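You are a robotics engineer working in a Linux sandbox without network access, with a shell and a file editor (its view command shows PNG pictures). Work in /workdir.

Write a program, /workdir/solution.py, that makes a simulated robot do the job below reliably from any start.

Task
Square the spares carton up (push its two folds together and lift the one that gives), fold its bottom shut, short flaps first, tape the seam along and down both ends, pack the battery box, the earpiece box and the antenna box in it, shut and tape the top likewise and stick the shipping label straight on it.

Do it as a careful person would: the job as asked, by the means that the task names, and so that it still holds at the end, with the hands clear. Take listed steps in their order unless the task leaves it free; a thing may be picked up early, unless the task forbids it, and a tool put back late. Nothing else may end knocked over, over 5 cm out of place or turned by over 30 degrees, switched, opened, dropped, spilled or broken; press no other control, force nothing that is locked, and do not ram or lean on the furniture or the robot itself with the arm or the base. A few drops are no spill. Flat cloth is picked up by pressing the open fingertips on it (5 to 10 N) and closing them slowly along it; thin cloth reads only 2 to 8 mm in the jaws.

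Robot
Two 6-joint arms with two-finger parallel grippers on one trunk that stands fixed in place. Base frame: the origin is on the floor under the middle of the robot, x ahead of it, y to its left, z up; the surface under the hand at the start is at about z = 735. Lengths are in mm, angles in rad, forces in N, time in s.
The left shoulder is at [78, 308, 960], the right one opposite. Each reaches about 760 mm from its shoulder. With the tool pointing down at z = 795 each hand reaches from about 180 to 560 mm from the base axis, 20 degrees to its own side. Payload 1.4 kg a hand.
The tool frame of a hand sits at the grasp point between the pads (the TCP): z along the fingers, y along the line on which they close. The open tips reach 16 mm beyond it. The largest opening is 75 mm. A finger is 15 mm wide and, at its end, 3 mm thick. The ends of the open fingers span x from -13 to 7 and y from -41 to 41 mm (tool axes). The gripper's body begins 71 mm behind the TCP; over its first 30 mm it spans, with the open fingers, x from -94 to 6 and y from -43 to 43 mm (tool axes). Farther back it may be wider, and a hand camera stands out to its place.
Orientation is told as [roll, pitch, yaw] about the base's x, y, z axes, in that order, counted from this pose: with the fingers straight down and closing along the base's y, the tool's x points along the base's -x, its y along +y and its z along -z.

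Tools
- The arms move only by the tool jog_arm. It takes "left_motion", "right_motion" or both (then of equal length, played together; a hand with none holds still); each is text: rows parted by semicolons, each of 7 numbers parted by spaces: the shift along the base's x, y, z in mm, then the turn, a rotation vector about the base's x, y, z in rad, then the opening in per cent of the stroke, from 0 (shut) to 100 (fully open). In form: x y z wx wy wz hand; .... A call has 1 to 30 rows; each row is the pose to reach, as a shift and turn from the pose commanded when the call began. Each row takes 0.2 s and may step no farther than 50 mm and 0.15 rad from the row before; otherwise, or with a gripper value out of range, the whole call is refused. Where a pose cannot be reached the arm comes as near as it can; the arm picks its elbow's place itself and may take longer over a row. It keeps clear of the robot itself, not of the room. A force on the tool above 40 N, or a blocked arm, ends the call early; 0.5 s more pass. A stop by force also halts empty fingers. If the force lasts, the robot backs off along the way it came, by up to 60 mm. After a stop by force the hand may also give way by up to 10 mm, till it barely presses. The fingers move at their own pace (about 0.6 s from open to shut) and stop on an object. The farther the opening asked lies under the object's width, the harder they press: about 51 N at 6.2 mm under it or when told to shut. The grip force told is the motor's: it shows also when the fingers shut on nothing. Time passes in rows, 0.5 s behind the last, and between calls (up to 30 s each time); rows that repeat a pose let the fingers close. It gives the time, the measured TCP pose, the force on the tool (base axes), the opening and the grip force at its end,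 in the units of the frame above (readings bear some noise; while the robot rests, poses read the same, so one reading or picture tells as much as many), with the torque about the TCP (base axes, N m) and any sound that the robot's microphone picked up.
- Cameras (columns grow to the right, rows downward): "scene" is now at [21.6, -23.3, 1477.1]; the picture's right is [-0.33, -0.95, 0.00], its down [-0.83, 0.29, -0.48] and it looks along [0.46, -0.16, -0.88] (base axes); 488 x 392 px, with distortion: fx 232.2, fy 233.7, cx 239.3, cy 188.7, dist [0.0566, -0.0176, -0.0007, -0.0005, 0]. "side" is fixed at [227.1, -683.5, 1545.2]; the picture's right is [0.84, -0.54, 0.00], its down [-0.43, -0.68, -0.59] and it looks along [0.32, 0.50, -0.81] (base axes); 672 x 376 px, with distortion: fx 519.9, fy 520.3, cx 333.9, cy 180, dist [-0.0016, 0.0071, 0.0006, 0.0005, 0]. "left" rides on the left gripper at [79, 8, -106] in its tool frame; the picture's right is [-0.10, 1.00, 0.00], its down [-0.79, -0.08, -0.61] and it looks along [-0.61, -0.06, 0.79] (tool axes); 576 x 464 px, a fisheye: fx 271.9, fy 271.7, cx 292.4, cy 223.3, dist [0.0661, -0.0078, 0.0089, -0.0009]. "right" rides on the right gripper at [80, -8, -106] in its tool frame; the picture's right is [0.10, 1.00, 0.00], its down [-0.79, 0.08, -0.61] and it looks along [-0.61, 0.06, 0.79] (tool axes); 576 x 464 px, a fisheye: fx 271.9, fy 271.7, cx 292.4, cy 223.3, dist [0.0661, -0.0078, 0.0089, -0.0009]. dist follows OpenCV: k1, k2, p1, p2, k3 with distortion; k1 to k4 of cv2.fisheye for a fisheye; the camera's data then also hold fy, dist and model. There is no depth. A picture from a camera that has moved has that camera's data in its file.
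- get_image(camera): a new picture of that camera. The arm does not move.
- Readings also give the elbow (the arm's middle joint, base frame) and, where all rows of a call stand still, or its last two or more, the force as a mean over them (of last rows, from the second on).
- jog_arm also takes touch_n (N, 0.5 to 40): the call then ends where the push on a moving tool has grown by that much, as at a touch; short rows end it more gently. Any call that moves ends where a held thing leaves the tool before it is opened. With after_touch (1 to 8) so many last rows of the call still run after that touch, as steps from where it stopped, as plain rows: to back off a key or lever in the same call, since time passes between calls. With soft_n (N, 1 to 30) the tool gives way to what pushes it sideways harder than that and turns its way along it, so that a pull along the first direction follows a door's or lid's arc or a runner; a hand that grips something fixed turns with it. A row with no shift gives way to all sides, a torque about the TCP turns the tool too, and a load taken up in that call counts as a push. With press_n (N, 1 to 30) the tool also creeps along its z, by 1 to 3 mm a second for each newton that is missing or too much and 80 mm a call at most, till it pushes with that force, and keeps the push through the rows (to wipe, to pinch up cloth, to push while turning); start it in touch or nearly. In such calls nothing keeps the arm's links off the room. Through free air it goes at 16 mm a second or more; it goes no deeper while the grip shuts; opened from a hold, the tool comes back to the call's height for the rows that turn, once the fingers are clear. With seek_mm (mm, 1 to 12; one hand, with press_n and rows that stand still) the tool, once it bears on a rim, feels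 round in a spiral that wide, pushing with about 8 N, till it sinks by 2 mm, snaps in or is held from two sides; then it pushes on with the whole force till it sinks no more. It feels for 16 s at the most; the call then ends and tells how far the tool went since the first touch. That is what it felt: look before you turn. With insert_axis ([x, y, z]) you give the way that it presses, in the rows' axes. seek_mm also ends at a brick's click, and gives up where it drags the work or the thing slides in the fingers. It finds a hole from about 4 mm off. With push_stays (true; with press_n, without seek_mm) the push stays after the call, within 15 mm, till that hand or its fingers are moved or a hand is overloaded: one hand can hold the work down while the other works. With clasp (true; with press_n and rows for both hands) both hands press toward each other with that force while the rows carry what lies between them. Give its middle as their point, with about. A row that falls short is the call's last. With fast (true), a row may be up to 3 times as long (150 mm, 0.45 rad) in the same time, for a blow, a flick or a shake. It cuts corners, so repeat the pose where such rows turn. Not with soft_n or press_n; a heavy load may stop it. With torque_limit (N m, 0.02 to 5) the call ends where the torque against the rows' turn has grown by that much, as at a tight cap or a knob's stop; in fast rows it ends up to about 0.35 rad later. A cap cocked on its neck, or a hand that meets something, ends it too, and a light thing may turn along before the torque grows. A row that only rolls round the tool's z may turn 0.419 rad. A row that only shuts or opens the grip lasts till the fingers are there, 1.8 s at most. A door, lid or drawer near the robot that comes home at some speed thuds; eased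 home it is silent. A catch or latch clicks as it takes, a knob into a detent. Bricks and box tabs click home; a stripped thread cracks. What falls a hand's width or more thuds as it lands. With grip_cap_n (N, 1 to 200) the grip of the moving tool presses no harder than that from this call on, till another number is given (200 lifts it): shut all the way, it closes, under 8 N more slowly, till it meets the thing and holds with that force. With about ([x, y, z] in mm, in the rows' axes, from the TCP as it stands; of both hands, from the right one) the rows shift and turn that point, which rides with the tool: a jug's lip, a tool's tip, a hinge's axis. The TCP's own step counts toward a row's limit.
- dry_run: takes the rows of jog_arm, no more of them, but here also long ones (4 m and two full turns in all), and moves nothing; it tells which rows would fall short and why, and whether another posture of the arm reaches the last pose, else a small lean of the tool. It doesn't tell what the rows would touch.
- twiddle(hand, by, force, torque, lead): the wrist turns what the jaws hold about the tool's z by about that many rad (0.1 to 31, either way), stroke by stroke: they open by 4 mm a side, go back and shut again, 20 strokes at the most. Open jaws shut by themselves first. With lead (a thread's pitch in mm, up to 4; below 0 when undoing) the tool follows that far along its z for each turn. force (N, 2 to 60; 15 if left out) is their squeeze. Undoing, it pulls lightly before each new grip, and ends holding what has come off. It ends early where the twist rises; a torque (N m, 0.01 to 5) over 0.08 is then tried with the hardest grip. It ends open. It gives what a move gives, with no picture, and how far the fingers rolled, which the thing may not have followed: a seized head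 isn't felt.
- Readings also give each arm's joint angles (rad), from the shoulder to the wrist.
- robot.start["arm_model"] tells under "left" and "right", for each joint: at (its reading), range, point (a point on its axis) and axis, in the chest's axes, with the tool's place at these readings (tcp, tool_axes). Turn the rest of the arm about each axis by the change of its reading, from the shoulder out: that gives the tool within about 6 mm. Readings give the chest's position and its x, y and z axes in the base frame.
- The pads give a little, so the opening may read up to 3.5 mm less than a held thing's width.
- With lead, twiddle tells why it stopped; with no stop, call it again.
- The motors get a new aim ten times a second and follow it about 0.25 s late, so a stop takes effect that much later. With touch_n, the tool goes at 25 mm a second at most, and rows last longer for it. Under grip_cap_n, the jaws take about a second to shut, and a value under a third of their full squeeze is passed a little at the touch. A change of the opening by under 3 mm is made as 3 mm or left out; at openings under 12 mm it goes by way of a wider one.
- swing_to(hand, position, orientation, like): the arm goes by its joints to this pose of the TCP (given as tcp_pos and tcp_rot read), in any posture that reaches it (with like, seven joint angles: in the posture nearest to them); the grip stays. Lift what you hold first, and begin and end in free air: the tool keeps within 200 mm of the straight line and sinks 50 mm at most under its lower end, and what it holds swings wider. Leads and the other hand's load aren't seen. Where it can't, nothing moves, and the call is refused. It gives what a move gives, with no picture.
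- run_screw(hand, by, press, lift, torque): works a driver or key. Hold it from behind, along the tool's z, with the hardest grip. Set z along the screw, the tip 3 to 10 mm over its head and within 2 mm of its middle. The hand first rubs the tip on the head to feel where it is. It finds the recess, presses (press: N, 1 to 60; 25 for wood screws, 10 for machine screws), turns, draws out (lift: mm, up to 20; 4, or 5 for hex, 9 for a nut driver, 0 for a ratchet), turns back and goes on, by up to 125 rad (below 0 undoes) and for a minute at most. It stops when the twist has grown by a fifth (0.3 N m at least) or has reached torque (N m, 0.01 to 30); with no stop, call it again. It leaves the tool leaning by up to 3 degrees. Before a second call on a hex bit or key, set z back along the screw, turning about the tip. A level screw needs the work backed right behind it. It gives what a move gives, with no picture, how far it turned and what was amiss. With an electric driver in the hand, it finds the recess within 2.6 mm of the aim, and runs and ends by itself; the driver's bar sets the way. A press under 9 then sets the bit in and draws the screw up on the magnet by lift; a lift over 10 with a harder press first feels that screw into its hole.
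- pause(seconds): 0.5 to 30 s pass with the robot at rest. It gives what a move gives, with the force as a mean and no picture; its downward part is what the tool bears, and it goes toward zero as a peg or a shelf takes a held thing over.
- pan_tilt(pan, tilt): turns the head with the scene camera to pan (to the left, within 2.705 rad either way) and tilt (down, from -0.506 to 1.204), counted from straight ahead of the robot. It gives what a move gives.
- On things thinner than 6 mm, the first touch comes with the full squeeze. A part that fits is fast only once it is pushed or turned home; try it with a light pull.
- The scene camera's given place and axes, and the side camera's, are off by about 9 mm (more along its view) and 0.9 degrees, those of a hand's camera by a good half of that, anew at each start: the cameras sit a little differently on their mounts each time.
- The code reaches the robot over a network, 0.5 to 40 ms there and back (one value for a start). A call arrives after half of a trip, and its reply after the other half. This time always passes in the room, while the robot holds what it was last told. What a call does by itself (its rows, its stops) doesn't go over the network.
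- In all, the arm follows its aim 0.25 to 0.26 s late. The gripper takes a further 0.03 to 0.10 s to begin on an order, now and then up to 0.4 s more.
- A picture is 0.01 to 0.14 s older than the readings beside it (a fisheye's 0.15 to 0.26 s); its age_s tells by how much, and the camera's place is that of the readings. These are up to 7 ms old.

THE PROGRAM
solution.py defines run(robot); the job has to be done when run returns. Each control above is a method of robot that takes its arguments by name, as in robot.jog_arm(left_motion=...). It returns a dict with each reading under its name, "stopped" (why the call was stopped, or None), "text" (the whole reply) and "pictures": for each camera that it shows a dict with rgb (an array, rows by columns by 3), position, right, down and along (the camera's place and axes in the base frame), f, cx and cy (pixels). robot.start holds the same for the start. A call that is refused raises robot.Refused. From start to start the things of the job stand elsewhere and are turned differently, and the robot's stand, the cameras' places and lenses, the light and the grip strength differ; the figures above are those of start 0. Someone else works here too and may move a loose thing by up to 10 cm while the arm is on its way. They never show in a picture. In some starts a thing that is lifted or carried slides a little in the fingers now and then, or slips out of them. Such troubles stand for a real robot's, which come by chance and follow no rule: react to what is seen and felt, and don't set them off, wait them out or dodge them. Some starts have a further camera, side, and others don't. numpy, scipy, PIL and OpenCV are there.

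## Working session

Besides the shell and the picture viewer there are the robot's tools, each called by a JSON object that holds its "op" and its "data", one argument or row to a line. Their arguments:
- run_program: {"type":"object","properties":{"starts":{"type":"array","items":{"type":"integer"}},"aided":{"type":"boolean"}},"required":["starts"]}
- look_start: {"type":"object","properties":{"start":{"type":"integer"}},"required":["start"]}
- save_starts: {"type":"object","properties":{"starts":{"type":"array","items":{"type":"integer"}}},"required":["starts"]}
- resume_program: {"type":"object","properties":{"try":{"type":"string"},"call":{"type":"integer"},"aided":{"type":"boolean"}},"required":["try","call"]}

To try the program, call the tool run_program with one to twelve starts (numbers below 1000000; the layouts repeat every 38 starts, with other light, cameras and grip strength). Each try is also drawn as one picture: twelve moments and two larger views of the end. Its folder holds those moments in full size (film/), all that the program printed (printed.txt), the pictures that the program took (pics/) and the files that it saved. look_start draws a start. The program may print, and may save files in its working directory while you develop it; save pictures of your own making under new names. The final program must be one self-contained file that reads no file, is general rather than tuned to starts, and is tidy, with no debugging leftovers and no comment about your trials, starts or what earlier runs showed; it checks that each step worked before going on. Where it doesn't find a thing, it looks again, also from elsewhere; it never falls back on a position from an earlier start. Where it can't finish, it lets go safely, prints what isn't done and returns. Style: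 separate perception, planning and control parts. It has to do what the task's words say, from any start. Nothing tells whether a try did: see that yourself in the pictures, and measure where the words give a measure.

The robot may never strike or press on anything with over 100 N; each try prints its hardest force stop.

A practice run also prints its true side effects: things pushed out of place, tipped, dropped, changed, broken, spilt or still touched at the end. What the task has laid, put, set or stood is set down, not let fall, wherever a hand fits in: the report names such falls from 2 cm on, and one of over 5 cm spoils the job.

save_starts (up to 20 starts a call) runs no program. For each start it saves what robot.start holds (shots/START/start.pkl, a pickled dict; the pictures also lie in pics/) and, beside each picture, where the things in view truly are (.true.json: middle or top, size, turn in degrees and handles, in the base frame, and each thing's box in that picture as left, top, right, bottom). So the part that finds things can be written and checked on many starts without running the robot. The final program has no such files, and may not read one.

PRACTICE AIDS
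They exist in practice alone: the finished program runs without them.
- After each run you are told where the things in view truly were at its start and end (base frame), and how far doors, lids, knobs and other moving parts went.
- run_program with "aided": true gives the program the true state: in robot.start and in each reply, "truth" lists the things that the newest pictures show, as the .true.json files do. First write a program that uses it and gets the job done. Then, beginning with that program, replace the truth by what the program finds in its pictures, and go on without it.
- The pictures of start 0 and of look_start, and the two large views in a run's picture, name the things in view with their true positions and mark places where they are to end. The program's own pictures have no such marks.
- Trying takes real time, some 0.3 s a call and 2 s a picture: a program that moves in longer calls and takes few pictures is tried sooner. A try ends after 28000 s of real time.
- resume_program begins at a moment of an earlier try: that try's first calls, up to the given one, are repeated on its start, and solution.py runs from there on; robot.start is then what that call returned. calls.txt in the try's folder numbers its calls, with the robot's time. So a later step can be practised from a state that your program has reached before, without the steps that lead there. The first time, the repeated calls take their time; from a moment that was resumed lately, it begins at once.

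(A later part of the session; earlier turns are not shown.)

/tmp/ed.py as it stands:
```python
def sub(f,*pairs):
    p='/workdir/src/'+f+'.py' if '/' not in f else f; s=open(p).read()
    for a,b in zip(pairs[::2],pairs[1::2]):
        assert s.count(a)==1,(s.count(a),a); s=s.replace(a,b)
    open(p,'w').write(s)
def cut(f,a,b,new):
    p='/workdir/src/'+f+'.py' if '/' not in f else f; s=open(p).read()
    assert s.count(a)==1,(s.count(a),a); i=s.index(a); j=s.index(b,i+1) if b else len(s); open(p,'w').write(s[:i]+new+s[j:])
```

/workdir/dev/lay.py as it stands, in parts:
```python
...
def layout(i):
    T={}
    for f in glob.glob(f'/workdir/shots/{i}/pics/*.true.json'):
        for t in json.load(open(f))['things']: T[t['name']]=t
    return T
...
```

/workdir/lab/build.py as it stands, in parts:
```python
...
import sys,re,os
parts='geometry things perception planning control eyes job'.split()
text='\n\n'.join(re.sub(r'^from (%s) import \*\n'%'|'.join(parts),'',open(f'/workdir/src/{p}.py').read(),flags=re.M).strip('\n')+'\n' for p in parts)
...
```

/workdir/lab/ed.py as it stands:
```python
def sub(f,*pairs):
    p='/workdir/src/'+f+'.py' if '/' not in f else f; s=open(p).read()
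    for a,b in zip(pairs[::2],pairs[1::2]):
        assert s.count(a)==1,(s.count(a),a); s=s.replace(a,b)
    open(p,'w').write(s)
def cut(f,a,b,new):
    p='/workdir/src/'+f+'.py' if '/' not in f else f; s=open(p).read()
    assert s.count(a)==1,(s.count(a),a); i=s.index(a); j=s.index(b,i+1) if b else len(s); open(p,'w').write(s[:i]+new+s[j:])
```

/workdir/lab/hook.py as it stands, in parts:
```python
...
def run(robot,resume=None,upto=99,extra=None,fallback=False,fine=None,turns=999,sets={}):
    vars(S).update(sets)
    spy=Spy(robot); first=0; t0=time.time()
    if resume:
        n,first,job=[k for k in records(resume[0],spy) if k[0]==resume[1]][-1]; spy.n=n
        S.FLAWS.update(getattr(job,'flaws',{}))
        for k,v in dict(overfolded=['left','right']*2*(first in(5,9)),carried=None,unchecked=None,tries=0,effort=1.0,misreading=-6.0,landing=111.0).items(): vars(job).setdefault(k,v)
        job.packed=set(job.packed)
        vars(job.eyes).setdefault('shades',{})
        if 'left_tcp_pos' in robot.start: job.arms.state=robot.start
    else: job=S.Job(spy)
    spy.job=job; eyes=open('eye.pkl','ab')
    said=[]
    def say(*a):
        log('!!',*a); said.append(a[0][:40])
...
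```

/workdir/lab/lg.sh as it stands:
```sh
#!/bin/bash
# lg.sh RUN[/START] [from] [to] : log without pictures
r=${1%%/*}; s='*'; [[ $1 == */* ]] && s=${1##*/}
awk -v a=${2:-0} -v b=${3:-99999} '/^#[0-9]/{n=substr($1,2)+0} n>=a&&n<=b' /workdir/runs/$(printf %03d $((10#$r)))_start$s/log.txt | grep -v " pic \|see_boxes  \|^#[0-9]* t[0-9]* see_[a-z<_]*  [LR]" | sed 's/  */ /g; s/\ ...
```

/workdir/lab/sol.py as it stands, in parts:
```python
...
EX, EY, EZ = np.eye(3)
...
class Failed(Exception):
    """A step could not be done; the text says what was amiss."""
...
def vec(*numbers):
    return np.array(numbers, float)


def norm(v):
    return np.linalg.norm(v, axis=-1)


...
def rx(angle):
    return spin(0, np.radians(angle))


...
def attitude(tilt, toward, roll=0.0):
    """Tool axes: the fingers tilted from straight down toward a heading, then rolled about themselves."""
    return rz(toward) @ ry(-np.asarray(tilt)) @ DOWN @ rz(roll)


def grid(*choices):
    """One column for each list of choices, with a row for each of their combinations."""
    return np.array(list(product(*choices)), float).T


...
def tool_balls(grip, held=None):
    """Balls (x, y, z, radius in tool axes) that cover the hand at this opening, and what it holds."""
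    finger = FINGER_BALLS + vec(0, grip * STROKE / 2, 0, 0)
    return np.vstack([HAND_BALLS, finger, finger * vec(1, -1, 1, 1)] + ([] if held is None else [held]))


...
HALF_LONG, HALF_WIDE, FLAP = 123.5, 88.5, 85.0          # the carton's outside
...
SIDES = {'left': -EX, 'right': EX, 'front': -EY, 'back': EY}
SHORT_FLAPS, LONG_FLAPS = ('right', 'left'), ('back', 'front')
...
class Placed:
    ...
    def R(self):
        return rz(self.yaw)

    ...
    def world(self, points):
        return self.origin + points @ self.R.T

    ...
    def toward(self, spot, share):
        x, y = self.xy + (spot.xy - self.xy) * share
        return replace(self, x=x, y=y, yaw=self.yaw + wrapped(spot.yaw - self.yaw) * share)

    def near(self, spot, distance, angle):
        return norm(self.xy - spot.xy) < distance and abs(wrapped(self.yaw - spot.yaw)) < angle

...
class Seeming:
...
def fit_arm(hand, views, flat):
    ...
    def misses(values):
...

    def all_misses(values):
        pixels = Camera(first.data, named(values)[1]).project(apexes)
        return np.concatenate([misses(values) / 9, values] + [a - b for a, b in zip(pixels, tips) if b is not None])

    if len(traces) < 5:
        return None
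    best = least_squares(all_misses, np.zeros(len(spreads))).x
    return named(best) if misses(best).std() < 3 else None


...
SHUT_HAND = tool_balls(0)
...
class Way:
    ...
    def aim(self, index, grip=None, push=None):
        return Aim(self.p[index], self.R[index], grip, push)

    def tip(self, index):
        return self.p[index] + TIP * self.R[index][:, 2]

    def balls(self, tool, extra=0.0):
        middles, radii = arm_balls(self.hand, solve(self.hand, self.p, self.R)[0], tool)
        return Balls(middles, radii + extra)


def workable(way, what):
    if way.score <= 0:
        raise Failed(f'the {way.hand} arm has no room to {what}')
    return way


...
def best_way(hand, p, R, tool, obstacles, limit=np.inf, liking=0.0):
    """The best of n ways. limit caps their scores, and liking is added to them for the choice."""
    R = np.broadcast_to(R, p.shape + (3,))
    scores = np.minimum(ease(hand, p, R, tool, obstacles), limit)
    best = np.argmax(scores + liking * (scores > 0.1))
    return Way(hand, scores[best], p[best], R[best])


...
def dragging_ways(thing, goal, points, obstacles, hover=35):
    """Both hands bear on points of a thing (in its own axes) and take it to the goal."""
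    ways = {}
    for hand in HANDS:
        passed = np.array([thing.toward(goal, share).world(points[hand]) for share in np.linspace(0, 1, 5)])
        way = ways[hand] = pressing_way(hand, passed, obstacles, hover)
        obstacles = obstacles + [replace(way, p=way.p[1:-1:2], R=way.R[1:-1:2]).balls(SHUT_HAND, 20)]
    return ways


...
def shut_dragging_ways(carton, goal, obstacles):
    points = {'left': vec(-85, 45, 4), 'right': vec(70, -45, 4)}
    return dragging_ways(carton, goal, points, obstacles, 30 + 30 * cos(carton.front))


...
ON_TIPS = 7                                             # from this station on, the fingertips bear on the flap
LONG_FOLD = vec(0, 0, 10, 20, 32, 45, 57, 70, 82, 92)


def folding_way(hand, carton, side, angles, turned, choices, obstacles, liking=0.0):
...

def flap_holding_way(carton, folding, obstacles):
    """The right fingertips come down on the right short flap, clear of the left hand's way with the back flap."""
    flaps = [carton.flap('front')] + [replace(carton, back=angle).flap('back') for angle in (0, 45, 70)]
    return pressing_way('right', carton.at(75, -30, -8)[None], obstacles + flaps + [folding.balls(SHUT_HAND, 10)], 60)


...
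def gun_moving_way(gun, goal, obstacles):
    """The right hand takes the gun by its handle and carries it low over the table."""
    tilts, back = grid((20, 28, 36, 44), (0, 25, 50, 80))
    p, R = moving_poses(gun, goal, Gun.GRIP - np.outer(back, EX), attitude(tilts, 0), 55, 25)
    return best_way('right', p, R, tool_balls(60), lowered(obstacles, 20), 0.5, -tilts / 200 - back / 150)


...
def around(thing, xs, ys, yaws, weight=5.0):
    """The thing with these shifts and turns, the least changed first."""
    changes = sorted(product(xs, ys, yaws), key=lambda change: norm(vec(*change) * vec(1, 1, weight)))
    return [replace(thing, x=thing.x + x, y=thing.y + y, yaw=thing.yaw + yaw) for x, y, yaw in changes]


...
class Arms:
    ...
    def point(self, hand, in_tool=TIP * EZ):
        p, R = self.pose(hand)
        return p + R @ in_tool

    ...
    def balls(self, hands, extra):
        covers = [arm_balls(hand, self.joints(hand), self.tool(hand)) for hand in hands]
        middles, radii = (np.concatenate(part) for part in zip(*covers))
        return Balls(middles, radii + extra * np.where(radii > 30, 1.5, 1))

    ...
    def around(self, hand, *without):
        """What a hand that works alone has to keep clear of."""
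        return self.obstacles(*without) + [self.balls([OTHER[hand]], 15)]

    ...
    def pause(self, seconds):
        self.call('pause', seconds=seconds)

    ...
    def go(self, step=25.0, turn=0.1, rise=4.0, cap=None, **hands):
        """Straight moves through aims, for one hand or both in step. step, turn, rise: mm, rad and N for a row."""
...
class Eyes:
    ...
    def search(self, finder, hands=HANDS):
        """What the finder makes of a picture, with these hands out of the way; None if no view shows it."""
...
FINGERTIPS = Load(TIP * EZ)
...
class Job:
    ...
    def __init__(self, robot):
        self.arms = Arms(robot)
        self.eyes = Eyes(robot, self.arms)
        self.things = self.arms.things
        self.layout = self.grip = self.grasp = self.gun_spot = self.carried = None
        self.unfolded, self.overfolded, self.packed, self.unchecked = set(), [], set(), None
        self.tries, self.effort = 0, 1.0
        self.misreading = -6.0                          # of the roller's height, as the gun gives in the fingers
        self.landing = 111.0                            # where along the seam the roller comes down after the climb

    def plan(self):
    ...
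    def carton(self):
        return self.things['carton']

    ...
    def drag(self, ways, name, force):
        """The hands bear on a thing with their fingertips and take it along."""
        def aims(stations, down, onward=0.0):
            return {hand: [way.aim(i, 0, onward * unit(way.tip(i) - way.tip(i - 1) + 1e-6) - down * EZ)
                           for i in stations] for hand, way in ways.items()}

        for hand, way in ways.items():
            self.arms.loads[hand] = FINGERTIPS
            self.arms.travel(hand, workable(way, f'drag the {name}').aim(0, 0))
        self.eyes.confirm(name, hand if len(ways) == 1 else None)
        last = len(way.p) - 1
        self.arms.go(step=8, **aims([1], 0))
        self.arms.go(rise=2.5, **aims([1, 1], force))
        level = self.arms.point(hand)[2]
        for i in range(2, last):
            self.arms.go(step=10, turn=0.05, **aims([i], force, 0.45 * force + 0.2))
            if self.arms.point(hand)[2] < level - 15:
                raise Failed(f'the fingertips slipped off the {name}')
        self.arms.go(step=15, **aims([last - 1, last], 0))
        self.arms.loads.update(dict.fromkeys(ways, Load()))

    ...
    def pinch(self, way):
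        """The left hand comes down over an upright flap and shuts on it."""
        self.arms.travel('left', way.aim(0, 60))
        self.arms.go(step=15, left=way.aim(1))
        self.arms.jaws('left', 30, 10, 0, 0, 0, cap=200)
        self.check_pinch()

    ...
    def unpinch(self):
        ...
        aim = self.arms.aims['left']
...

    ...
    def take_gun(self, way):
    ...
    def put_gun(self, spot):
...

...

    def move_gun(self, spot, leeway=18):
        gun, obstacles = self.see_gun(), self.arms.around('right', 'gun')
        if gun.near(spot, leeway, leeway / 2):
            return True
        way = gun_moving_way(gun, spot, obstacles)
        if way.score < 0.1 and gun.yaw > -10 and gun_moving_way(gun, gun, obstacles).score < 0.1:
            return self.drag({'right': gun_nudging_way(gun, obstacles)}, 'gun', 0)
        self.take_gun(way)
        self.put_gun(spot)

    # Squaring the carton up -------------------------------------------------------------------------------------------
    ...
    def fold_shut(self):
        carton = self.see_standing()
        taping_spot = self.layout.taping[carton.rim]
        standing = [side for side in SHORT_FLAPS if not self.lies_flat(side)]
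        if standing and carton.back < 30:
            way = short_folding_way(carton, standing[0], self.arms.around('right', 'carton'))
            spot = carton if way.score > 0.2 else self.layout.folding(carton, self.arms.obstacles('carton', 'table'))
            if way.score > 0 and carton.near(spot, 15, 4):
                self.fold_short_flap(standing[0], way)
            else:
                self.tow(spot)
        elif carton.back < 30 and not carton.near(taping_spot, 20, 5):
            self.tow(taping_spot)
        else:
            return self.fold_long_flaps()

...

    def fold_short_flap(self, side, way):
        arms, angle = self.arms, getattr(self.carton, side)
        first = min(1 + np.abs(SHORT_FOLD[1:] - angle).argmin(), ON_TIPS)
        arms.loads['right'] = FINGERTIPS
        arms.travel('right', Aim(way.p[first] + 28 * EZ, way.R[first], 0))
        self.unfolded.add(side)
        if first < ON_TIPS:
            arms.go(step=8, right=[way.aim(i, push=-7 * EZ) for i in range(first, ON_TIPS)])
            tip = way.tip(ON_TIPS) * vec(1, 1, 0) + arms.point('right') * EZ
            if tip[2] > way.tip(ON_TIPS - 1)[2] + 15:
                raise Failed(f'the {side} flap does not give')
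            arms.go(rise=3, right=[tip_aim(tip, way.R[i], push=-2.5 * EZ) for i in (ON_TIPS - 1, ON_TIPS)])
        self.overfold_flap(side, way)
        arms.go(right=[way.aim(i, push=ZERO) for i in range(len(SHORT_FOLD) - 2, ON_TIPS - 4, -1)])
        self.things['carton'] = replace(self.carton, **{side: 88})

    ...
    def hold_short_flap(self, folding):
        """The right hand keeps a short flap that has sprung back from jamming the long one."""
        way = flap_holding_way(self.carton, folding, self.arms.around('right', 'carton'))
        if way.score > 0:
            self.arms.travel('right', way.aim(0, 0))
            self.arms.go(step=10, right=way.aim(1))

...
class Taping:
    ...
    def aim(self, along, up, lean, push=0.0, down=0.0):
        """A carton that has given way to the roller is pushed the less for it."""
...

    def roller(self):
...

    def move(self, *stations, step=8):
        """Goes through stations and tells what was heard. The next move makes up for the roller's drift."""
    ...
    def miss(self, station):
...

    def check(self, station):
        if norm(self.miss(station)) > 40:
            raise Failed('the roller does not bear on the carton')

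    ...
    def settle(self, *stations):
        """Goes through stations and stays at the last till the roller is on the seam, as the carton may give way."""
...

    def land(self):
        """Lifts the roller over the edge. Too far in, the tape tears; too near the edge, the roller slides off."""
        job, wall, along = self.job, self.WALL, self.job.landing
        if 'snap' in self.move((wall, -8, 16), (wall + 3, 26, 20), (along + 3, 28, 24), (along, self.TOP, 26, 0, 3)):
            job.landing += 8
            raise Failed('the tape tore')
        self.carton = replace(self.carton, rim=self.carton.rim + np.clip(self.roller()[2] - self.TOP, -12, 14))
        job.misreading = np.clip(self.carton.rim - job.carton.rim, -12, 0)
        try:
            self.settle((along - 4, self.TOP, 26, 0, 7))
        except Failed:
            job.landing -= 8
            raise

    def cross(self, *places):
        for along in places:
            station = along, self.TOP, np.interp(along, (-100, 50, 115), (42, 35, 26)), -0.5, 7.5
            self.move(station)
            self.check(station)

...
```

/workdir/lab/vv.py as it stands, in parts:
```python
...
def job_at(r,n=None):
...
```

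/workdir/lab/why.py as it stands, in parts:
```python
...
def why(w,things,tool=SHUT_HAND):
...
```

```bash
cd /workdir && export OMP_NUM_THREADS=1 PYTHONPATH=$PYTHONPATH:lab:tmp && sed -n 95,113p src/planning.py; sed -n 585,776p src/planning.py; cat lab/why.py | head -20
```

```text
def gliding_way(hand, p, R, obstacles, limit=np.inf):
    """Takes one of n poses at each of m stations (p: m, n, 3), so that the arm has room and the hand turns little."""
    stations, R = np.arange(len(p)), np.broadcast_to(R, p.shape + (3,))
    scores = ease(hand, p.reshape(-1, 1, 3), R.reshape(-1, 1, 3, 3), SHUT_HAND, obstacles).reshape(p.shape[:2])
    scores = np.minimum(scores, limit)
    kept = stations[:, None], np.argsort(-scores)[:, :250]
    scores, p, R = scores[kept], p[kept], R[kept]
    rolls, costs = solve(hand, p, R)[0][..., 5], np.exp(np.minimum(-scores / 0.2, 12))
    total, came_from = costs[0], []
    for i in stations[1:]:
        turning = 3 - R[i - 1].reshape(-1, 9) @ R[i].reshape(-1, 9).T
        options = total[:, None] + 2 * turning + 9 * (np.abs(rolls[i - 1][:, None] - rolls[i]) > 1.5)
        came_from.append(options.argmin(0))
        total = options.min(0) + costs[i]
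    picks = [total.argmin()]
    for before in reversed(came_from):
        picks.insert(0, before[picks[0]])
    return Way(hand, scores[stations, picks].min(), p[stations, picks], R[stations, picks])

# Planning: where on the table each step is done
# ======================================================================================================================


def choose(candidates, scores):
    """The first candidate whose scores are all good enough, or else the one whose worst score is best."""
    best, best_score = None, -np.inf
    for candidate in candidates:
        score = ENOUGH
        for part in scores(candidate):
            score = min(score, part)
            if score <= best_score:
                break
        else:
            best, best_score = candidate, score
            if score >= ENOUGH:
                break
    return best


def around(thing, xs, ys, yaws, weight=5.0):
    """The thing with these shifts and turns, the least changed first."""
    changes = sorted(product(xs, ys, yaws), key=lambda change: norm(vec(*change) * vec(1, 1, weight)))
    return [replace(thing, x=thing.x + x, y=thing.y + y, yaw=thing.yaw + yaw) for x, y, yaw in changes]


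def room(things, blocks):
    """The least gap between these things and the blocks."""
    points = np.concatenate([outline(thing.faces()) for thing in things])
    return min((block.gap(points).min() for block in blocks), default=999.0)


def swept(*stops):
    return [a.toward(b, share) for a, b in zip(stops, stops[1:]) for share in (0.25, 0.5, 0.75, 1)]


class Layout:
    """The spots for the steps, chosen for the arms' reach and for the things that must stay where they are."""

    def __init__(self, table, fixed, gun, flat):
        self.table, self.fixed, self.home, self.start = table, fixed, gun, flat
        self.back = choose(around(gun, (0, -12, -24), (0, 8, 16), (0, -6, -12, -18), 2), self.back_scores)
        shifts = range(-60, 181, 20), range(-20, 221, 20)
        near = around(Gun(table.x + 170, table.y - 890, 42), *shifts, (-9, -5, 0, 8))
        self.ready = choose(near, self.ready_scores)
        self.aside = choose([self.ready] + around(replace(near[0], yaw=15), *shifts, (-15, 0, 15)), self.aside_scores)
        self.early = fixed + self.aside.blocks()        # what stands about while the carton lies
        usual = Tube(450, min(-110, table.y - 440), -90)
        near = around(usual, range(-45, 121, 15), range(-100, 101, 20), (-10, -5, 0, 10))
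        self.flat = choose([flat] * (abs(flat.yaw + 90) < 12) + near, self.flat_scores)
        self.stop = self.next_stop(flat)
        self.fixed = self.early + self.ready.blocks()
        aside = np.clip(table.y - 300, -75, 0)          # where the boxes have little room, the work moves right
        shifts, turns = (range(-40, 121, 20), range(-120, 61, 15)), (-10, -5, 0, 5)
        self.standing = choose(around(Carton(450, -120 + 0.7 * aside, -57), *shifts, turns), self.standing_scores)
        usual = Carton(430, -115, -60, RIM_UPRIGHT)
        self.packing = choose(around(usual, *shifts, (-12, -6, 0, 6, 12)), self.packing_scores)
        self.rolling, self.taping = Carton(460, -120 + 0.7 * aside, -56).shut(), {}
        for rim in (RIM_BOTTOM_UP, RIM_UPRIGHT):
            usual = Carton(490, -145 + 0.5 * aside, -41, rim)
            near = around(usual, range(-80, 41, 20), range(-100, 61, 20), range(-20, 11, 5))
            self.taping[rim] = choose(near, self.taping_scores)
        self.rolling = choose(around(self.rolling, *shifts, turns), self.rolling_scores)

    @property
    def obstacles(self):
        return self.fixed + self.table.blocks()

    def back_scores(self, gun):
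        yield gun_moving_way(gun, gun, self.obstacles).score + 0.15

    def gun_scores(self, gun):
        yield (self.table.inside(gun.at(*Gun.BALANCE)) - 70) / 60
        yield room([self.home.toward(gun, share) for share in (0.5, 1)], self.fixed) / 40
        yield gun_moving_way(gun, gun, self.obstacles).score + 0.1
        yield gun_moving_way(self.back, gun, self.obstacles).score + 0.35

    def ready_scores(self, gun):
        yield gun_way(gun, self.obstacles).score + 0.05
        yield from self.gun_scores(gun)

    def aside_scores(self, gun):
        yield room([gun], self.start.blocks()) / 40
        yield from self.gun_scores(gun)

    def flat_scores(self, tube):
        yield (self.table.inside(np.array([tube.at(-150), tube.at(320)])).min() - 50) / 60
        yield room([tube, replace(tube, angle=135)], self.early) / 40
        yield squaring_line(tube, self.early + self.table.blocks())[1]
        standing = Carton(max(450, self.table.x + 90), min(-120, tube.y + 30), -57)
        yield tipping_way(tube.shifted((-15, 14)), standing, self.early + self.table.blocks()).score + 0.15

    def carton_scores(self, carton):
        yield (self.table.inside(carton.origin) - 55) / 70
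        yield room([carton], self.fixed) / 50

    def short_flap_scores(self, carton):
        yield short_folding_way(replace(carton, right=85, yaw=carton.yaw + 3), 'left', self.obstacles).score + 0.2
        yield short_folding_way(carton, 'right', self.obstacles).score + 0.15

    def standing_scores(self, carton):
        yield from self.carton_scores(carton)
        yield from self.short_flap_scores(carton)
        yield tipping_way(self.flat, carton, self.obstacles).score + 0.2
        yield towing_way(carton, carton, self.obstacles).score

    def taping_scores(self, carton):
        yield from self.carton_scores(carton)
        yield room([carton], self.home.blocks()) / 50
        yield from (way.score + 0.1 for way in taping_ways(carton, self.obstacles))
        yield towing_way(carton, carton, self.obstacles).score + 0.1
        yield from (long_folding_way(carton, side, self.obstacles).score + 0.15 for side in LONG_FLAPS)

    def packing_scores(self, carton):
        yield from self.carton_scores(carton)
        yield (self.table.inside(carton.at(HALF_LONG, -165)) + 10) / 60
        yield packing_way(carton, self.obstacles).score + 0.1
        yield from self.short_flap_scores(carton)
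        blocks = rolling_blocks(Carton(0, 0, 0).put(carton), carton)[5::3]
        yield room(blocks, self.fixed) / 50
        yield from (clasping_way(hand, blocks, self.obstacles).score + 0.2 for hand in HANDS)

    def rolling_scores(self, carton):
        yield from self.carton_scores(carton)
        blocks = rolling_blocks(carton, self.packing)[:6]
        yield room(blocks, self.fixed) / 50
        yield from (clasping_way(hand, blocks[::2], self.obstacles).score + 0.2 for hand in HANDS)
        ways = shut_dragging_ways(self.taping[RIM_BOTTOM_UP], carton, self.obstacles)
        yield from (way.score + 0.2 for way in ways.values())

    def folding(self, carton, boxes):
        """Where to tow the carton so that the right hand can fold its short flaps."""
        def scores(spot):
            yield from self.carton_scores(spot)
            yield room([spot.body()], boxes) / 20
            yield from self.short_flap_scores(spot)
            yield towing_way(carton, spot, self.obstacles).score + 0.2

        usual = self.standing if carton.rim == RIM_BOTTOM_UP else self.packing
        return choose(around(usual, (-30, -15, 0, 15), (-15, 0, 15, 30), (-4, -8, -12)), scores)

    def filling(self, carton, boxes):
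        """Where the carton is to stand so that the left hand can take the first of these boxes and put it in."""
        def hand_scores(spot):
            yield packing_way(spot, self.obstacles).score
            yield grasping_way(boxes[0], others + spot.blocks()).score + 0.3 - min(without_carton, 0.2)

        def scores(spot):
            yield from self.carton_scores(spot)
            yield room([spot.body()], blocks) / 25
            yield from (score + 0.15 for score in hand_scores(spot))
            yield towing_way(carton, spot, self.obstacles).score + 0.3

        blocks = [box.blocks()[0] for box in boxes]
        others = self.obstacles + blocks[1:]
        without_carton = grasping_way(boxes[0], others).score
        if min(hand_scores(carton)) > 0.15:
            return carton
        return choose(around(self.packing, range(-75, 46, 15), range(-75, 76, 15), (-8, 0, 8, 16), 3), scores)

    def labelling(self, carton, ways):
        """Where the carton is to stand so that the left hand can take the label and lay it on."""
        def scores(spot):
            yield from self.carton_scores(spot)
            yield room([spot], self.home.blocks()) / 50
            yield from (way.score for way in ways(spot))
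            yield from (way.score + 0.2 for way in shut_dragging_ways(carton, spot, self.obstacles).values())

        if min(way.score for way in ways(carton)) > 0.15:
            return carton
        return choose(around(carton, range(-120, 1, 40), range(-120, 1, 40), (-8, 0)), scores)

    def suits(self, flat):
        """Whether the flat carton lies near enough to its spot."""
        least = min(ENOUGH, *self.flat_scores(self.flat)) - (0.45 if flat.near(self.flat, 10, 4) else 0.2)
        return flat.near(self.flat, 20, 6) and min(self.flat_scores(flat)) > max(least, -0.12)

    def suits_taping(self, carton):
        spot = self.taping[carton.rim]
        score = min(way.score for way in taping_ways(carton, self.obstacles))
        return carton.near(spot, 20, 6) or carton.near(spot, 35, 9) and score > 0.15

    def next_stop(self, flat):
        """Where to drag the flat carton next: to its spot, or half way if it would turn far or brush something."""
        def scores(stop):
            yield (self.table.inside(stop.at(Tube.WALL / 2)) - 60) / 60
            yield (room(swept(flat, stop, self.flat), self.early) + 10) / 40

        if abs(wrapped(flat.yaw - self.flat.yaw)) < 45 and room(swept(flat, self.flat), self.early) > 0:
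            return self.flat
        return choose(around(flat.toward(self.flat, 0.5), range(-120, 41, 20), range(-60, 91, 30), [0]), scores)

from vv import *
names=['u1','u2','u3','elb','f0','f1','f2','f3','wrist','motor','h200','h150','h92a','h92b','cam','cam2']+['fi']*12
def why(w,things,tool=SHUT_HAND):
    q,m=solve(w.hand,w.p,w.R); M,r=arm_balls(w.hand,q,tool); o=[]
    for k,t in things.items():
        g=np.min([b.gap(M)-r for b in t.blocks()],0); i,j=np.unravel_index(g.argmin(),g.shape)
        if g.min()<25: o.append('%s %d %s@%d'%(k,g.min(),names[j],i))
    print(w.hand,round(w.score,2),m.round(2),clearance(w.hand,q,tool,[]).round(),*o)
if __name__=='__main__':
  for run in('95/2','95/27'):
    j=job_at(run); print(j.carton,j.layout.flat,j.things['gun'],j.layout.aside,j.layout.suits(j.carton),np.round(list(j.layout.flat_scores(j.layout.flat)),2),sep='\n')
    for w in squaring_ways(j.carton,j.arms.obstacles('carton')): why(w,j.things)
```

```bash
cd /workdir && export OMP_NUM_THREADS=1 PYTHONPATH=$PYTHONPATH:lab:tmp && cat > tmp/e.py <<'EOF'
from ed import *
sub('perception',"misses(best).std() < 3 else","misses(best).std() < 6 else")
sub('job',"""        self.landing = 111.0                            # where along the seam the roller comes down after the climb
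""","")
cut('job','    def land(self):','    def cross(self','''    def land(self):
        """Lifts the roller over the edge; higher and farther in if it catches there. Too far in, the tape tears."""
        job, stations = self.job, [(self.WALL, -8, 16), (self.WALL + 3, 26, 20)]
        for along, up in (111, 0), (103, 7), (96, 14):
            if 'snap' in self.move(*stations, (along + 3, 28 + up, 24), (along, self.TOP + up, 26, 0, 3)):
                raise Failed('the tape tore')
            if self.roller()[0] < along + 3:
                break
            stations = []
        self.carton = replace(self.carton, rim=self.carton.rim + np.clip(self.roller()[2] - self.TOP, -12, 20))
        job.misreading = np.clip(self.carton.rim - job.carton.rim, -12, 2)
        self.settle((along - 4, self.TOP, 26, 0, 7))

''')
sub('job',"""        if norm(self.miss(station)) > 40:""","""        if norm(self.miss(station)) > 40 or self.miss(station)[2] > 18:""")
sub('job','''        """The hands bear on a thing with their fingertips and take it along."""''','''        """The hands that have room bear on a thing with their fingertips and take it along."""''',
"""        for hand, way in ways.items():
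            self.arms.loads[hand] = FINGERTIPS""","""        ways = {hand: way for hand, way in ways.items() if way.score > 0} or ways
        for hand, way in ways.items():
            self.arms.loads[hand] = FINGERTIPS""",
"""        level = self.arms.point(hand)[2]
""","""        level = min(self.arms.point(hand)[2], way.tip(1)[2])
""")
sub('planning',"""        obstacles = obstacles + [replace(way, p=way.p[1:-1:2], R=way.R[1:-1:2]).balls(SHUT_HAND, 20)]
""","""        if way.score > 0:
            obstacles = obstacles + [replace(way, p=way.p[1:-1:2], R=way.R[1:-1:2]).balls(SHUT_HAND, 20)]
""")
sub('planning',"""def flap_holding_way(""",'''def splaying_way(carton, side, obstacles):
    """The left hand pinches a long flap that leans inward, bends it outward and brings it back upright."""
    (along, tilt), outward, lean = grid(range(-100, -39, 15), (45, 55, 65)), SIDES[side], getattr(carton, side)
    turns = rx(outward[1] * vec(lean, lean, -8, SPLAY, -8, -1))
    points = along[:, None, None] * EX + (HALF_WIDE - 2) * outward + turns @ vec(0, 0, 66)
    points[:, 0] += 45 * EZ
    return best_way('left', carton.world(points), carton.R @ turns @ attitude(tilt, 0)[:, None], tool_balls(60),
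                    obstacles, liking=-np.abs(along + 70) / 60 - np.abs(tilt - 55) / 30)


def flap_holding_way(''',"""LONG_FOLD = vec(0, 0, 10, 20, 32, 45, 57, 70, 82, 92)
""","""LONG_FOLD = vec(0, 0, 10, 20, 32, 45, 57, 70, 82, 92)
SPLAY = -16
""")
sub('job',"""            if way.score > 0 and carton.near(spot, 15, 4):
""","""            leaning = max(LONG_FLAPS, key=partial(getattr, carton))
            if getattr(carton, leaning) > 3:
                self.splay(leaning)
            elif way.score > 0 and carton.near(spot, 15, 4):
""","""    def fold_short_flap(self""",'''    def splay(self, side):
        """A long flap that leans inward blocks the short ones."""
        way = workable(splaying_way(self.carton, side, self.arms.around('left', 'carton')), 'bend a long flap out')
        self.pinch(way)
        self.things['carton'] = replace(self.carton, **{side: 0})
        self.arms.go(step=6, turn=0.05, left=[way.aim(i, push=-3 * EZ) for i in (1, 2, 3)])
        self.arms.pause(3)
        self.arms.go(step=6, turn=0.05, left=[way.aim(i) for i in (4, 5)])
        self.unpinch()

    def fold_short_flap(self''')
EOF
python3 tmp/e.py && python3 lab/build.py dev "resume=('113_start128',407)" turns=3; cat > tmp/t.py <<'EOF'
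from vv import *
from why import why
j=job_at('113/128',414); c=j.carton
for side in LONG_FLAPS: print(side,splaying_way(c,side,j.arms.around('left','carton')).score)
j=job_at('113/134',290); c=j.carton
for w in shut_dragging_ways(c,j.layout.taping[c.rim],j.arms.obstacles('carton')).values(): why(w,j.things)
j=job_at('109/41',590); g=j.things['gun']; print(g,j.layout.back,j.layout.ready,j.layout.home)
ob=j.arms.around('right','gun')
why(gun_moving_way(g,j.layout.back,ob),j.things); why(gun_moving_way(g,g,ob),j.things); why(gun_moving_way(j.layout.back,j.layout.back,ob),j.things)
EOF
python3 tmp/t.py; W=150 lab/lg.sh 109/41 586 596
```

```text
3045 lines; 0 long
unused globals: []
back 1.65
front 1.65
left 1.65 [0.7 0.6 0.7 0.8 0.8 0.8 0.8] [147. 113. 135. 157. 161. 154. 155.] carton -20 fi@4
right -0.04 [-0.  -0.  -0.   0.1  0.4  0.4  0.2] [194. 194. 208. 210. 217. 218. 211.] carton -14 fi@1
Gun(x=524.0835880604676, y=-572.2275252368404, yaw=34.92169358328925) Gun(x=639.6777864749481, y=-611.2535205417496, yaw=9.955595663217839) Gun(x=511.75848950567024, y=-572.2883305038695, yaw=33) Gun(x=639.6777864749481, y=-611.2535205417496, yaw=9.955595663217839)
right -0.08 [ 0.1  0.2  0.1  0.1  0.1  0.1  0.1  0.1  0.1  0.   0.   0.  -0. ] [235. 224. 230. 229. 228. 227. 226. 224. 222. 219. 215. 211. 218.] table 11 fi@11 gun -19 fi@1
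right 0.46 [0.1 0.2 0.2 0.2 0.2 0.2 0.2 0.2 0.2 0.2 0.2 0.2 0.1] [234. 222. 228. 228. 228. 228. 228. 228. 228. 228. 228. 222. 234.] table 12 fi@1 gun -19 fi@1
right 0.5 [0.2 0.2 0.2 0.2 0.2 0.2 0.2 0.2 0.2 0.2 0.2 0.2 0.2] [234. 220. 227. 227. 227. 227. 227. 227. 227. 227. 227. 220. 234.] table 12 fi@1 gun -18 cam@1
#586 t1168 press_label R[487 -136 863] F[4 2 -2] 
#587 t1168 press_label R[488 -135 886] F[4 3 -2] 
== 11 put the tape gun back @587 t1168 cpu104 real1341
 SEE gun 524 -572 34.8 | true 521 -580 34.0
!! Trouble: the right arm has no room to take the tape gun.
== 11 put the tape gun back @589 t1171 cpu104 real1344
 SEE gun 524 -572 34.9 | true 521 -580 34.0
!! Trouble: the right arm has no room to take the tape gun.
== 11 put the tape gun back @590 t1171 cpu104 real1344
 SEE gun 524 -572 34.5 | true 521 -580 34.0
#592 t1174 take_gun R[447 -649 818] F[-6 9 -1] w45.5 | 495 -186 -40.0 U sk-0.9 LRFB ? 90 90 ?
#594 t1175 take_gun R[449 -651 766] F[4 -6 -2] w45.5 
#595 t1177 take_gun R[448 -652 764] F[2 -1 -1] w21.9 
#596 t1178 take_gun R[451 -649 792] F[-6 10 -1] w21.9 
```

{"op": "resume_program", "data": {
  "try": "113_start128",
  "call": 407,
  "aided": true
}}

```text
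start 128: the program ran to its end; ended at 833 s after 32 calls; force stops 0; side effects: none; picture: runs/114_start128/film.png
truly, at the start (base frame, mm): spares carton middle [450.0, -95.0, 737.0], turned -90.0 degrees; battery box middle [361.0, 78.0, 749.0], turned -26.0 degrees; spares carton inside top [405.0, -95.0, 823.0], turned -90.0 degrees; earpiece box middle [301.0, 179.0, 751.0], turned 46.0 degrees; antenna box middle [401.0, 253.0, 748.0], turned -83.0 degrees; shipping label middle [600.0, 150.0, 810.0], turned -90.0 degrees; spares carton left bottom flap middle [360.0, -60.0, 744.0], turned to 0.0 degrees (shut 90.0, open 0.0); spares carton front bottom flap middle [356.0, -95.0, 737.0], turned to 0.0 degrees (shut 90.0, open 0.0); spares carton left wall middle [450.0, -60.0, 744.0], turned to 2.0 degrees (shut 90.0, open 0.0); spares carton back bottom flap middle [356.0, -265.0, 747.0], turned to 0.0 degrees (shut 90.0, open 0.0); spares carton back wall middle [450.0, -265.0, 747.0], turned to 178.0 degrees (shut 90.0, open 0.0); spares carton right bottom flap middle [360.0, -300.0, 740.0], turned to -0.0 degrees (shut 90.0, open 0.0); spares carton left top flap middle [540.0, -60.0, 744.0], turned to 0.0 degrees (shut 90.0, open 0.0); spares carton front top flap middle [544.0, -95.0, 737.0], turned to 0.0 degrees (shut 90.0, open 0.0); spares carton right wall middle [450.0, -300.0, 740.0], turned to 2.0 degrees (shut 90.0, open 0.0); spares carton back top flap middle [544.0, -265.0, 747.0], turned to 0.0 degrees (shut 90.0, open 0.0)
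truly, at the end (base frame, mm): spares carton middle [511.0, -62.0, 787.0], turned -66.0 degrees; battery box middle [383.0, -134.0, 755.0], turned -66.0 degrees; spares carton inside top [431.0, -97.0, 743.0], turned -66.0 degrees; earpiece box middle [495.0, -93.0, 757.0], turned -66.0 degrees; antenna box middle [429.0, -100.0, 755.0], turned -63.0 degrees; shipping label middle [600.0, 150.0, 810.0], turned -90.0 degrees; spares carton left top flap middle [402.0, -27.0, 835.0], turned to 89.3 degrees (shut 90.0, open 0.0); spares carton front top flap middle [511.0, -62.0, 881.0], turned to -0.0 degrees (shut 90.0, open 0.0); spares carton back top flap middle [355.0, -137.0, 881.0], turned to 0.9 degrees (shut 90.0, open 0.0); spares carton left wall middle [383.0, 12.0, 787.0], turned to 87.9 degrees (shut 90.0, open 0.0); spares carton left bottom flap middle [402.0, -27.0, 740.0], turned to 89.7 degrees (shut 90.0, open 0.0); spares carton back wall middle [354.0, -138.0, 787.0], turned to 92.1 degrees (shut 90.0, open 0.0); spares carton right top flap middle [463.0, -172.0, 834.0], turned to 89.8 degrees (shut 90.0, open 0.0); spares carton front bottom flap middle [471.0, -79.0, 737.0], turned to 90.0 degrees (shut 90.0, open 0.0); spares carton back bottom flap middle [394.0, -120.0, 737.0], turned to 90.0 degrees (shut 90.0, open 0.0); spares carton right bottom flap middle [463.0, -172.0, 740.0], turned to 89.7 degrees (shut 90.0, open 0.0)
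truly, parts that move: spares carton left bottom flap turns from 90 (shut) to 0 (open) degrees: 0 at the start, -1.5 to 147.5 on the way, 89.7 at the end; spares carton front bottom flap turns from 90 (shut) to 0 (open) degrees: 0 at the start, -0.1 to 90.3 on the way, 90 at the end; spares carton left wall turns from 90 (shut) to 0 (open) degrees: 2 at the start, 2 to 135 on the way, 87.9 at the end; spares carton back bottom flap turns from 90 (shut) to 0 (open) degrees: 0 at the start, -10.6 to 90.3 on the way, 90 at the end; spares carton back wall turns from 90 (shut) to 0 (open) degrees: 178 at the start, 45 to 178 on the way, 92.1 at the end; spares carton right bottom flap turns from 90 (shut) to 0 (open) degrees: -0 at the start, -0 to 143.3 on the way, 89.7 at the end; spares carton left top flap turns from 90 (shut) to 0 (open) degrees: 0 at the start, 0 to 147.1 on the way, 89.3 at the end; spares carton front top flap turns from 90 (shut) to 0 (open) degrees: 0 at the start, -11.4 to 17.5 on the way, -0 at the end
```

```bash
cd /workdir && export OMP_NUM_THREADS=1 PYTHONPATH=$PYTHONPATH:lab:tmp && W=150 lab/lg.sh 114/128 407 420; cat > tmp/t.py <<'EOF'
import glob,re,collections
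C=collections.Counter()
for d in sorted(glob.glob('/workdir/runs/1[01][3469]_start*')):
    last=None; step=0
    for l in open(d+'/log.txt') if glob.glob(d+'/log.txt') else []:
        if l.startswith('== ') and l[3].isdigit(): step=int(l.split()[1])
        m=re.search(r'\| (?:true )?\S+ \S+ \S+ [BU] sk\S+ LRFB (\S+) (\S+) (\S+) (\S+)',l)
        if m: last=[(b if b!='?' else a) for a,b in zip(last or '????',m.groups())]
        m=re.search(r'SEE carton \S+ \S+ \S+ ([BU]) sk\S+ LRFB (\S+) (\S+) (\S+) (\S+)',l)
        if m and step in(4,8) and min(int(m[2]),int(m[3]))<87 and int(m[5])<30 and last:
            for i in(2,3):
                if last[i]!='?': C[m[1],'FB'[i-2],int(last[i]),int(m[2+i])]+=1
for k in 'BU':
  for s in 'FB': print(k,s,' '.join('%d>%d:%d'%(a[2],a[3],n) for a,n in sorted(C.items()) if a[:2]==(k,s)))
EOF
python3 tmp/t.py
```

```text
 SEE carton 430 -93 -64.7 U sk1.4 LRFB 1 1 1 4 | true 425 -92 -65.0 U sk-2.1 LRFB 1 0 1 ?
#410 t747 pinch L[469 0 942] F[0 0 1] w45.0 | 426 -94 -65.0 U sk-2.1 LRFB 1 0 1 4
#411 t748 pinch L[470 -1 902] F[0 1 0] w45.0 
#412 t750 pinch L[471 0 901] F[-1 1 0] w2.5 | 424 -95 -65.0 U sk-2.1 LRFB 1 0 1 5
#413 t752 splay L[493 11 900] F[-5 1 2] w2.5 | 426 -94 -65.0 U sk-2.1 LRFB 1 0 1 -11
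#414 t756 splay pause 
#415 t758 splay L[478 3 901] F[2 -1 3] w2.5 | 427 -95 -64.0 U sk-2.1 LRFB 1 0 1 -0
#416 t760 unpinch L[477 3 900] F[-3 1 -1] w44.6 
#417 t761 unpinch L[462 35 940] F[3 -1 0] w44.6 
== 8 fold the top shut @417 t761 cpu2 real20
 SEE carton 432 -94 -63.9 U sk1.5 LRFB 1 1 2 0 | true 426 -93 -64.0 U sk-2.1 LRFB 1 0 1 ?
#420 t770 fold_short_flap R[508 -203 956] F[0 1 2] | 427 -95 -64.0 U sk-2.1 LRFB 1 0 1 -0
B F 0>-1:25 0>0:70 0>1:25 1>1:1 1>2:1
B B -2>0:3 -2>1:3 -1>-1:2 -1>0:7 -1>1:3 0>-1:1 0>0:7 0>1:6 1>1:31 1>2:37 1>3:4 2>1:6 2>2:8
U F 0>0:1 0>1:18 0>2:24 1>0:3 1>1:67 1>2:87 1>3:6
U B -1>-1:5 0>-1:9 0>0:64 0>1:27 0>2:3 1>0:2 1>1:39 1>2:35 2>1:3 2>2:1 4>4:3 4>5:1 5>4:1 5>5:5 8>8:1 9>8:4 9>9:2
```

```bash
cd /workdir && export OMP_NUM_THREADS=1 PYTHONPATH=$PYTHONPATH:lab:tmp && cat > tmp/e.py <<'EOF'
from ed import *
sub('job',"""            if getattr(carton, leaning) > 3:
""","""            if getattr(carton, standing[0]) < 45 and (self.jammed or getattr(carton, leaning) > 3.5):
""","""        self.tries, self.effort = 0, 1.0
""","""        self.tries, self.effort, self.jammed = 0, 1.0, False
""","""        way = workable(splaying_way(""","""        self.jammed = False
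        way = workable(splaying_way(""","""            if tip[2] > way.tip(ON_TIPS - 1)[2] + 15:
""","""            self.jammed = tip[2] > way.tip(ON_TIPS - 1)[2] + 15
            if self.jammed:
""","""        self.take_gun(way)
        self.put_gun(spot)
""","""        if way.score < 0.03:
            spot = gun.toward(spot, 0.5)
        self.take_gun(gun_moving_way(gun, spot, obstacles))
        self.put_gun(spot)
""","""    def move_gun(self, spot, leeway=18):
""",'''    def move_gun(self, spot, leeway=18):
        """A handle out of reach is nudged first; where no one grasp suits both ends, the gun is set down half way."""
''')
EOF
python3 tmp/e.py; sed -i 's/landing=111.0/jammed=False/' lab/hook.py; python3 lab/build.py dev "resume=('113_start134',231)" upto=5; for s in 11 62; do grep -B7 -A12 "handle is not" runs/109_start$s/log.txt | grep "SEE gun\|take_gun\|!!\|==\| tape " | cut -c1-120; done; W=150 lab/lg.sh 113/135 369 400 | grep -v "SEE carton"
```

```text
3050 lines; 0 long
unused globals: []
#219 t444 take_gun<tape  R[ 416 -650  838] F[ 5 -8  0] w44.5   | 478 -180 -42.0 B sk-2.3 LRFB ? 89 ? ?
#220 take_gun<tape pic right
#221 t446 take_gun<tape  R[ 416 -650  769] F[1 1 0] w44.5   | 478 -180 -42.0 B sk0.0 LRFB ? ? ? ?
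#222 t448 take_gun<tape  R[ 416 -651  768] F[-1  2  1] w21.8   
#223 t449 take_gun<tape  R[ 418 -650  790] F[ 0 -1 -5] w21.8   
#224 t451 tape  R[ 425 -647  867] F[ 1 -2  0] w0.0 STOP stopped in row 3 (right hand): the held thing left the tool; the
#225 t451 tape  R[ 426 -648  872] F[ 0  0 -2] w0.0   
!! Trouble: the tape gun's handle is not between the fingers.
== 5 tape the bottom @229 t458 cpu53 real518
   SEE gun 464 -625 54.9 | true 458 -630 55.0
   SEE gun 464 -625 54.9 | true 458 -630 55.0
#220 t439 tape  R[ 391 -685  847] F[ 0  0 -5] w21.9   
!! Trouble: the tape gun's handle is not between the fingers.
== 5 tape the bottom @236 t473 cpu53 real555
 INSIDE earpiece box True [10.9 55.6 -79. ] (2, 4)
== 7 pack the boxes @369 t678 cpu57 real767
 SEE antenna box 528 88 167.4 | true 523 88 166.0
#377 t687 grip_box L[545 79 837] F[-2 1 2] w59.8 | 426 -98 -64.0 U sk-1.1 LRFB 1 ? 1 1
#379 t689 grip_box L[549 78 820] F[-18 3 24] w59.8 | 426 -98 -64.0 U sk-1.1 LRFB 1 ? ? 1
#380 t695 grip_box L[554 103 820] F[-16 6 23] 
!! Trouble: the antenna box is not between the fingers.
#381 t696 let_go L[553 105 824] F[2 -2 1] 
#382 t697 free L[525 103 863] F[2 -1 0] | 426 -98 -64.0 U sk-1.1 LRFB 1 ? 1 1
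#383 t699 free L[512 104 932] F[0 0 -1] | 426 -96 -64.0 U sk-1.1 LRFB 1 0 1 1
#384 t701 free L[336 384 1010] F[1 0 1] | 426 -96 -64.0 U sk-1.1 LRFB 1 0 1 ?
== 7 pack the boxes @384 t701 cpu58 real786
 SEE antenna box 527 88 171.5 | true 523 88 166.0
#388 t705 grip_box L[545 81 838] F[1 0 2] w59.5 | 426 -98 -64.0 U sk-1.1 LRFB 1 ? 1 1
#390 t707 grip_box L[546 81 771] F[-1 0 2] w59.5 | 426 -98 -64.0 U sk-1.1 LRFB 1 ? ? 1
#391 t711 grip_box L[548 89 768] F[-1 2 1] w33.0 
#392 t714 take_box L[546 81 835] F[2 -1 0] STOP stopped in row 5 (left hand): the held thing left the tool; the commanded pose is now the measured one
#393 t715 take_box L[545 80 835] F[-1 1 -1] 
!! Trouble: the antenna box is not between the fingers.
#394 t716 let_go L[545 83 835] F[-6 3 0] 
#395 t717 free L[517 85 877] F[3 0 1] 
#396 t718 free L[508 85 947] F[2 -1 -1] | 426 -96 -64.0 U sk-1.1 LRFB 1 0 1 1
#397 t721 free L[333 381 1007] F[3 0 0] | 426 -96 -64.0 U sk-1.1 LRFB 1 0 1 ?
#398 t722 free swing_to L[333 380 1006] F[-2 0 -1] 
== 7 pack the boxes @398 t722 cpu59 real804
#399 t722 see_carton swing_to R[296 -539 1003] F[0 0 -1] 
```

{"op": "resume_program", "data": {
  "try": "113_start134",
  "call": 231,
  "aided": true
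}}

```text
start 134: the program ran to its end; ended at 557 s after 66 calls; force stops 0; side effects: none; picture: runs/115_start134/film.png
truly, at the start (base frame, mm): spares carton middle [418.0, -142.0, 737.0], turned -83.0 degrees; battery box middle [487.0, 196.0, 749.0], turned 176.0 degrees; spares carton inside top [373.0, -147.0, 823.0], turned -83.0 degrees; earpiece box middle [366.0, 75.0, 751.0], turned 65.0 degrees; antenna box middle [625.0, 212.0, 748.0], turned 32.0 degrees; shipping label middle [578.0, 85.0, 810.0], turned -102.0 degrees; spares carton left bottom flap middle [324.0, -118.0, 744.0], turned to 0.0 degrees (shut 90.0, open 0.0); spares carton front bottom flap middle [324.0, -153.0, 737.0], turned to 0.0 degrees (shut 90.0, open 0.0); spares carton left wall middle [413.0, -107.0, 744.0], turned to 2.0 degrees (shut 90.0, open 0.0); spares carton back bottom flap middle [345.0, -322.0, 747.0], turned to 0.0 degrees (shut 90.0, open 0.0); spares carton back wall middle [439.0, -310.0, 747.0], turned to 178.0 degrees (shut 90.0, open 0.0); spares carton right bottom flap middle [354.0, -356.0, 740.0], turned to -0.0 degrees (shut 90.0, open 0.0); spares carton left top flap middle [502.0, -96.0, 744.0], turned to 0.0 degrees (shut 90.0, open 0.0); spares carton front top flap middle [511.0, -130.0, 737.0], turned to 0.0 degrees (shut 90.0, open 0.0); spares carton right wall middle [443.0, -345.0, 740.0], turned to 2.0 degrees (shut 90.0, open 0.0); spares carton back top flap middle [532.0, -299.0, 747.0], turned to 0.0 degrees (shut 90.0, open 0.0)
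truly, at the end (base frame, mm): spares carton middle [440.0, -223.0, 871.0], turned -34.0 degrees; battery box middle [487.0, 196.0, 749.0], turned 176.0 degrees; spares carton inside top [488.0, -151.0, 916.0], turned -34.0 degrees; earpiece box middle [366.0, 117.0, 751.0], turned 64.0 degrees; antenna box middle [627.0, 218.0, 748.0], turned 32.0 degrees; shipping label middle [578.0, 85.0, 810.0], turned -102.0 degrees; spares carton right wall middle [592.0, -220.0, 871.0], turned to 87.9 degrees (shut 90.0, open 0.0); spares carton right bottom flap middle [557.0, -195.0, 918.0], turned to 90.1 degrees (shut 90.0, open 0.0); spares carton right top flap middle [592.0, -220.0, 782.0], turned to 0.0 degrees (shut 90.0, open 0.0); spares carton front bottom flap middle [464.0, -187.0, 922.0], turned to 90.3 degrees (shut 90.0, open 0.0); spares carton back bottom flap middle [518.0, -118.0, 922.0], turned to 90.3 degrees (shut 90.0, open 0.0); spares carton back wall middle [541.0, -82.0, 871.0], turned to 92.1 degrees (shut 90.0, open 0.0); leaflet middle [863.0, -190.0, 868.0], turned -89.0 degrees; spares carton front top flap middle [440.0, -223.0, 778.0], turned to -0.0 degrees (shut 90.0, open 0.0); spares carton left bottom flap middle [425.0, -110.0, 918.0], turned to 90.7 degrees (shut 90.0, open 0.0); spares carton back top flap middle [541.0, -83.0, 778.0], turned to 1.2 degrees (shut 90.0, open 0.0)
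truly, parts that move: spares carton left bottom flap turns from 90 (shut) to 0 (open) degrees: 0 at the start, -1.5 to 149.5 on the way, 90.7 at the end; spares carton front bottom flap turns from 90 (shut) to 0 (open) degrees: 0 at the start, -0.5 to 90.3 on the way, 90.3 at the end; spares carton left wall turns from 90 (shut) to 0 (open) degrees: 2 at the start, 2 to 134.7 on the way, 87.9 at the end; spares carton back bottom flap turns from 90 (shut) to 0 (open) degrees: 0 at the start, -9.1 to 90.3 on the way, 90.3 at the end; spares carton back wall turns from 90 (shut) to 0 (open) degrees: 178 at the start, 45.3 to 178 on the way, 92.1 at the end; spares carton right bottom flap turns from 90 (shut) to 0 (open) degrees: -0 at the start, -0 to 151.2 on the way, 90.1 at the end; spares carton left top flap turns from 90 (shut) to 0 (open) degrees: 0 at the start, 0 to 0 on the way, 0 at the end; spares carton front top flap turns from 90 (shut) to 0 (open) degrees: 0 at the start, -1.6 to 4 on the way, -0 at the end
```

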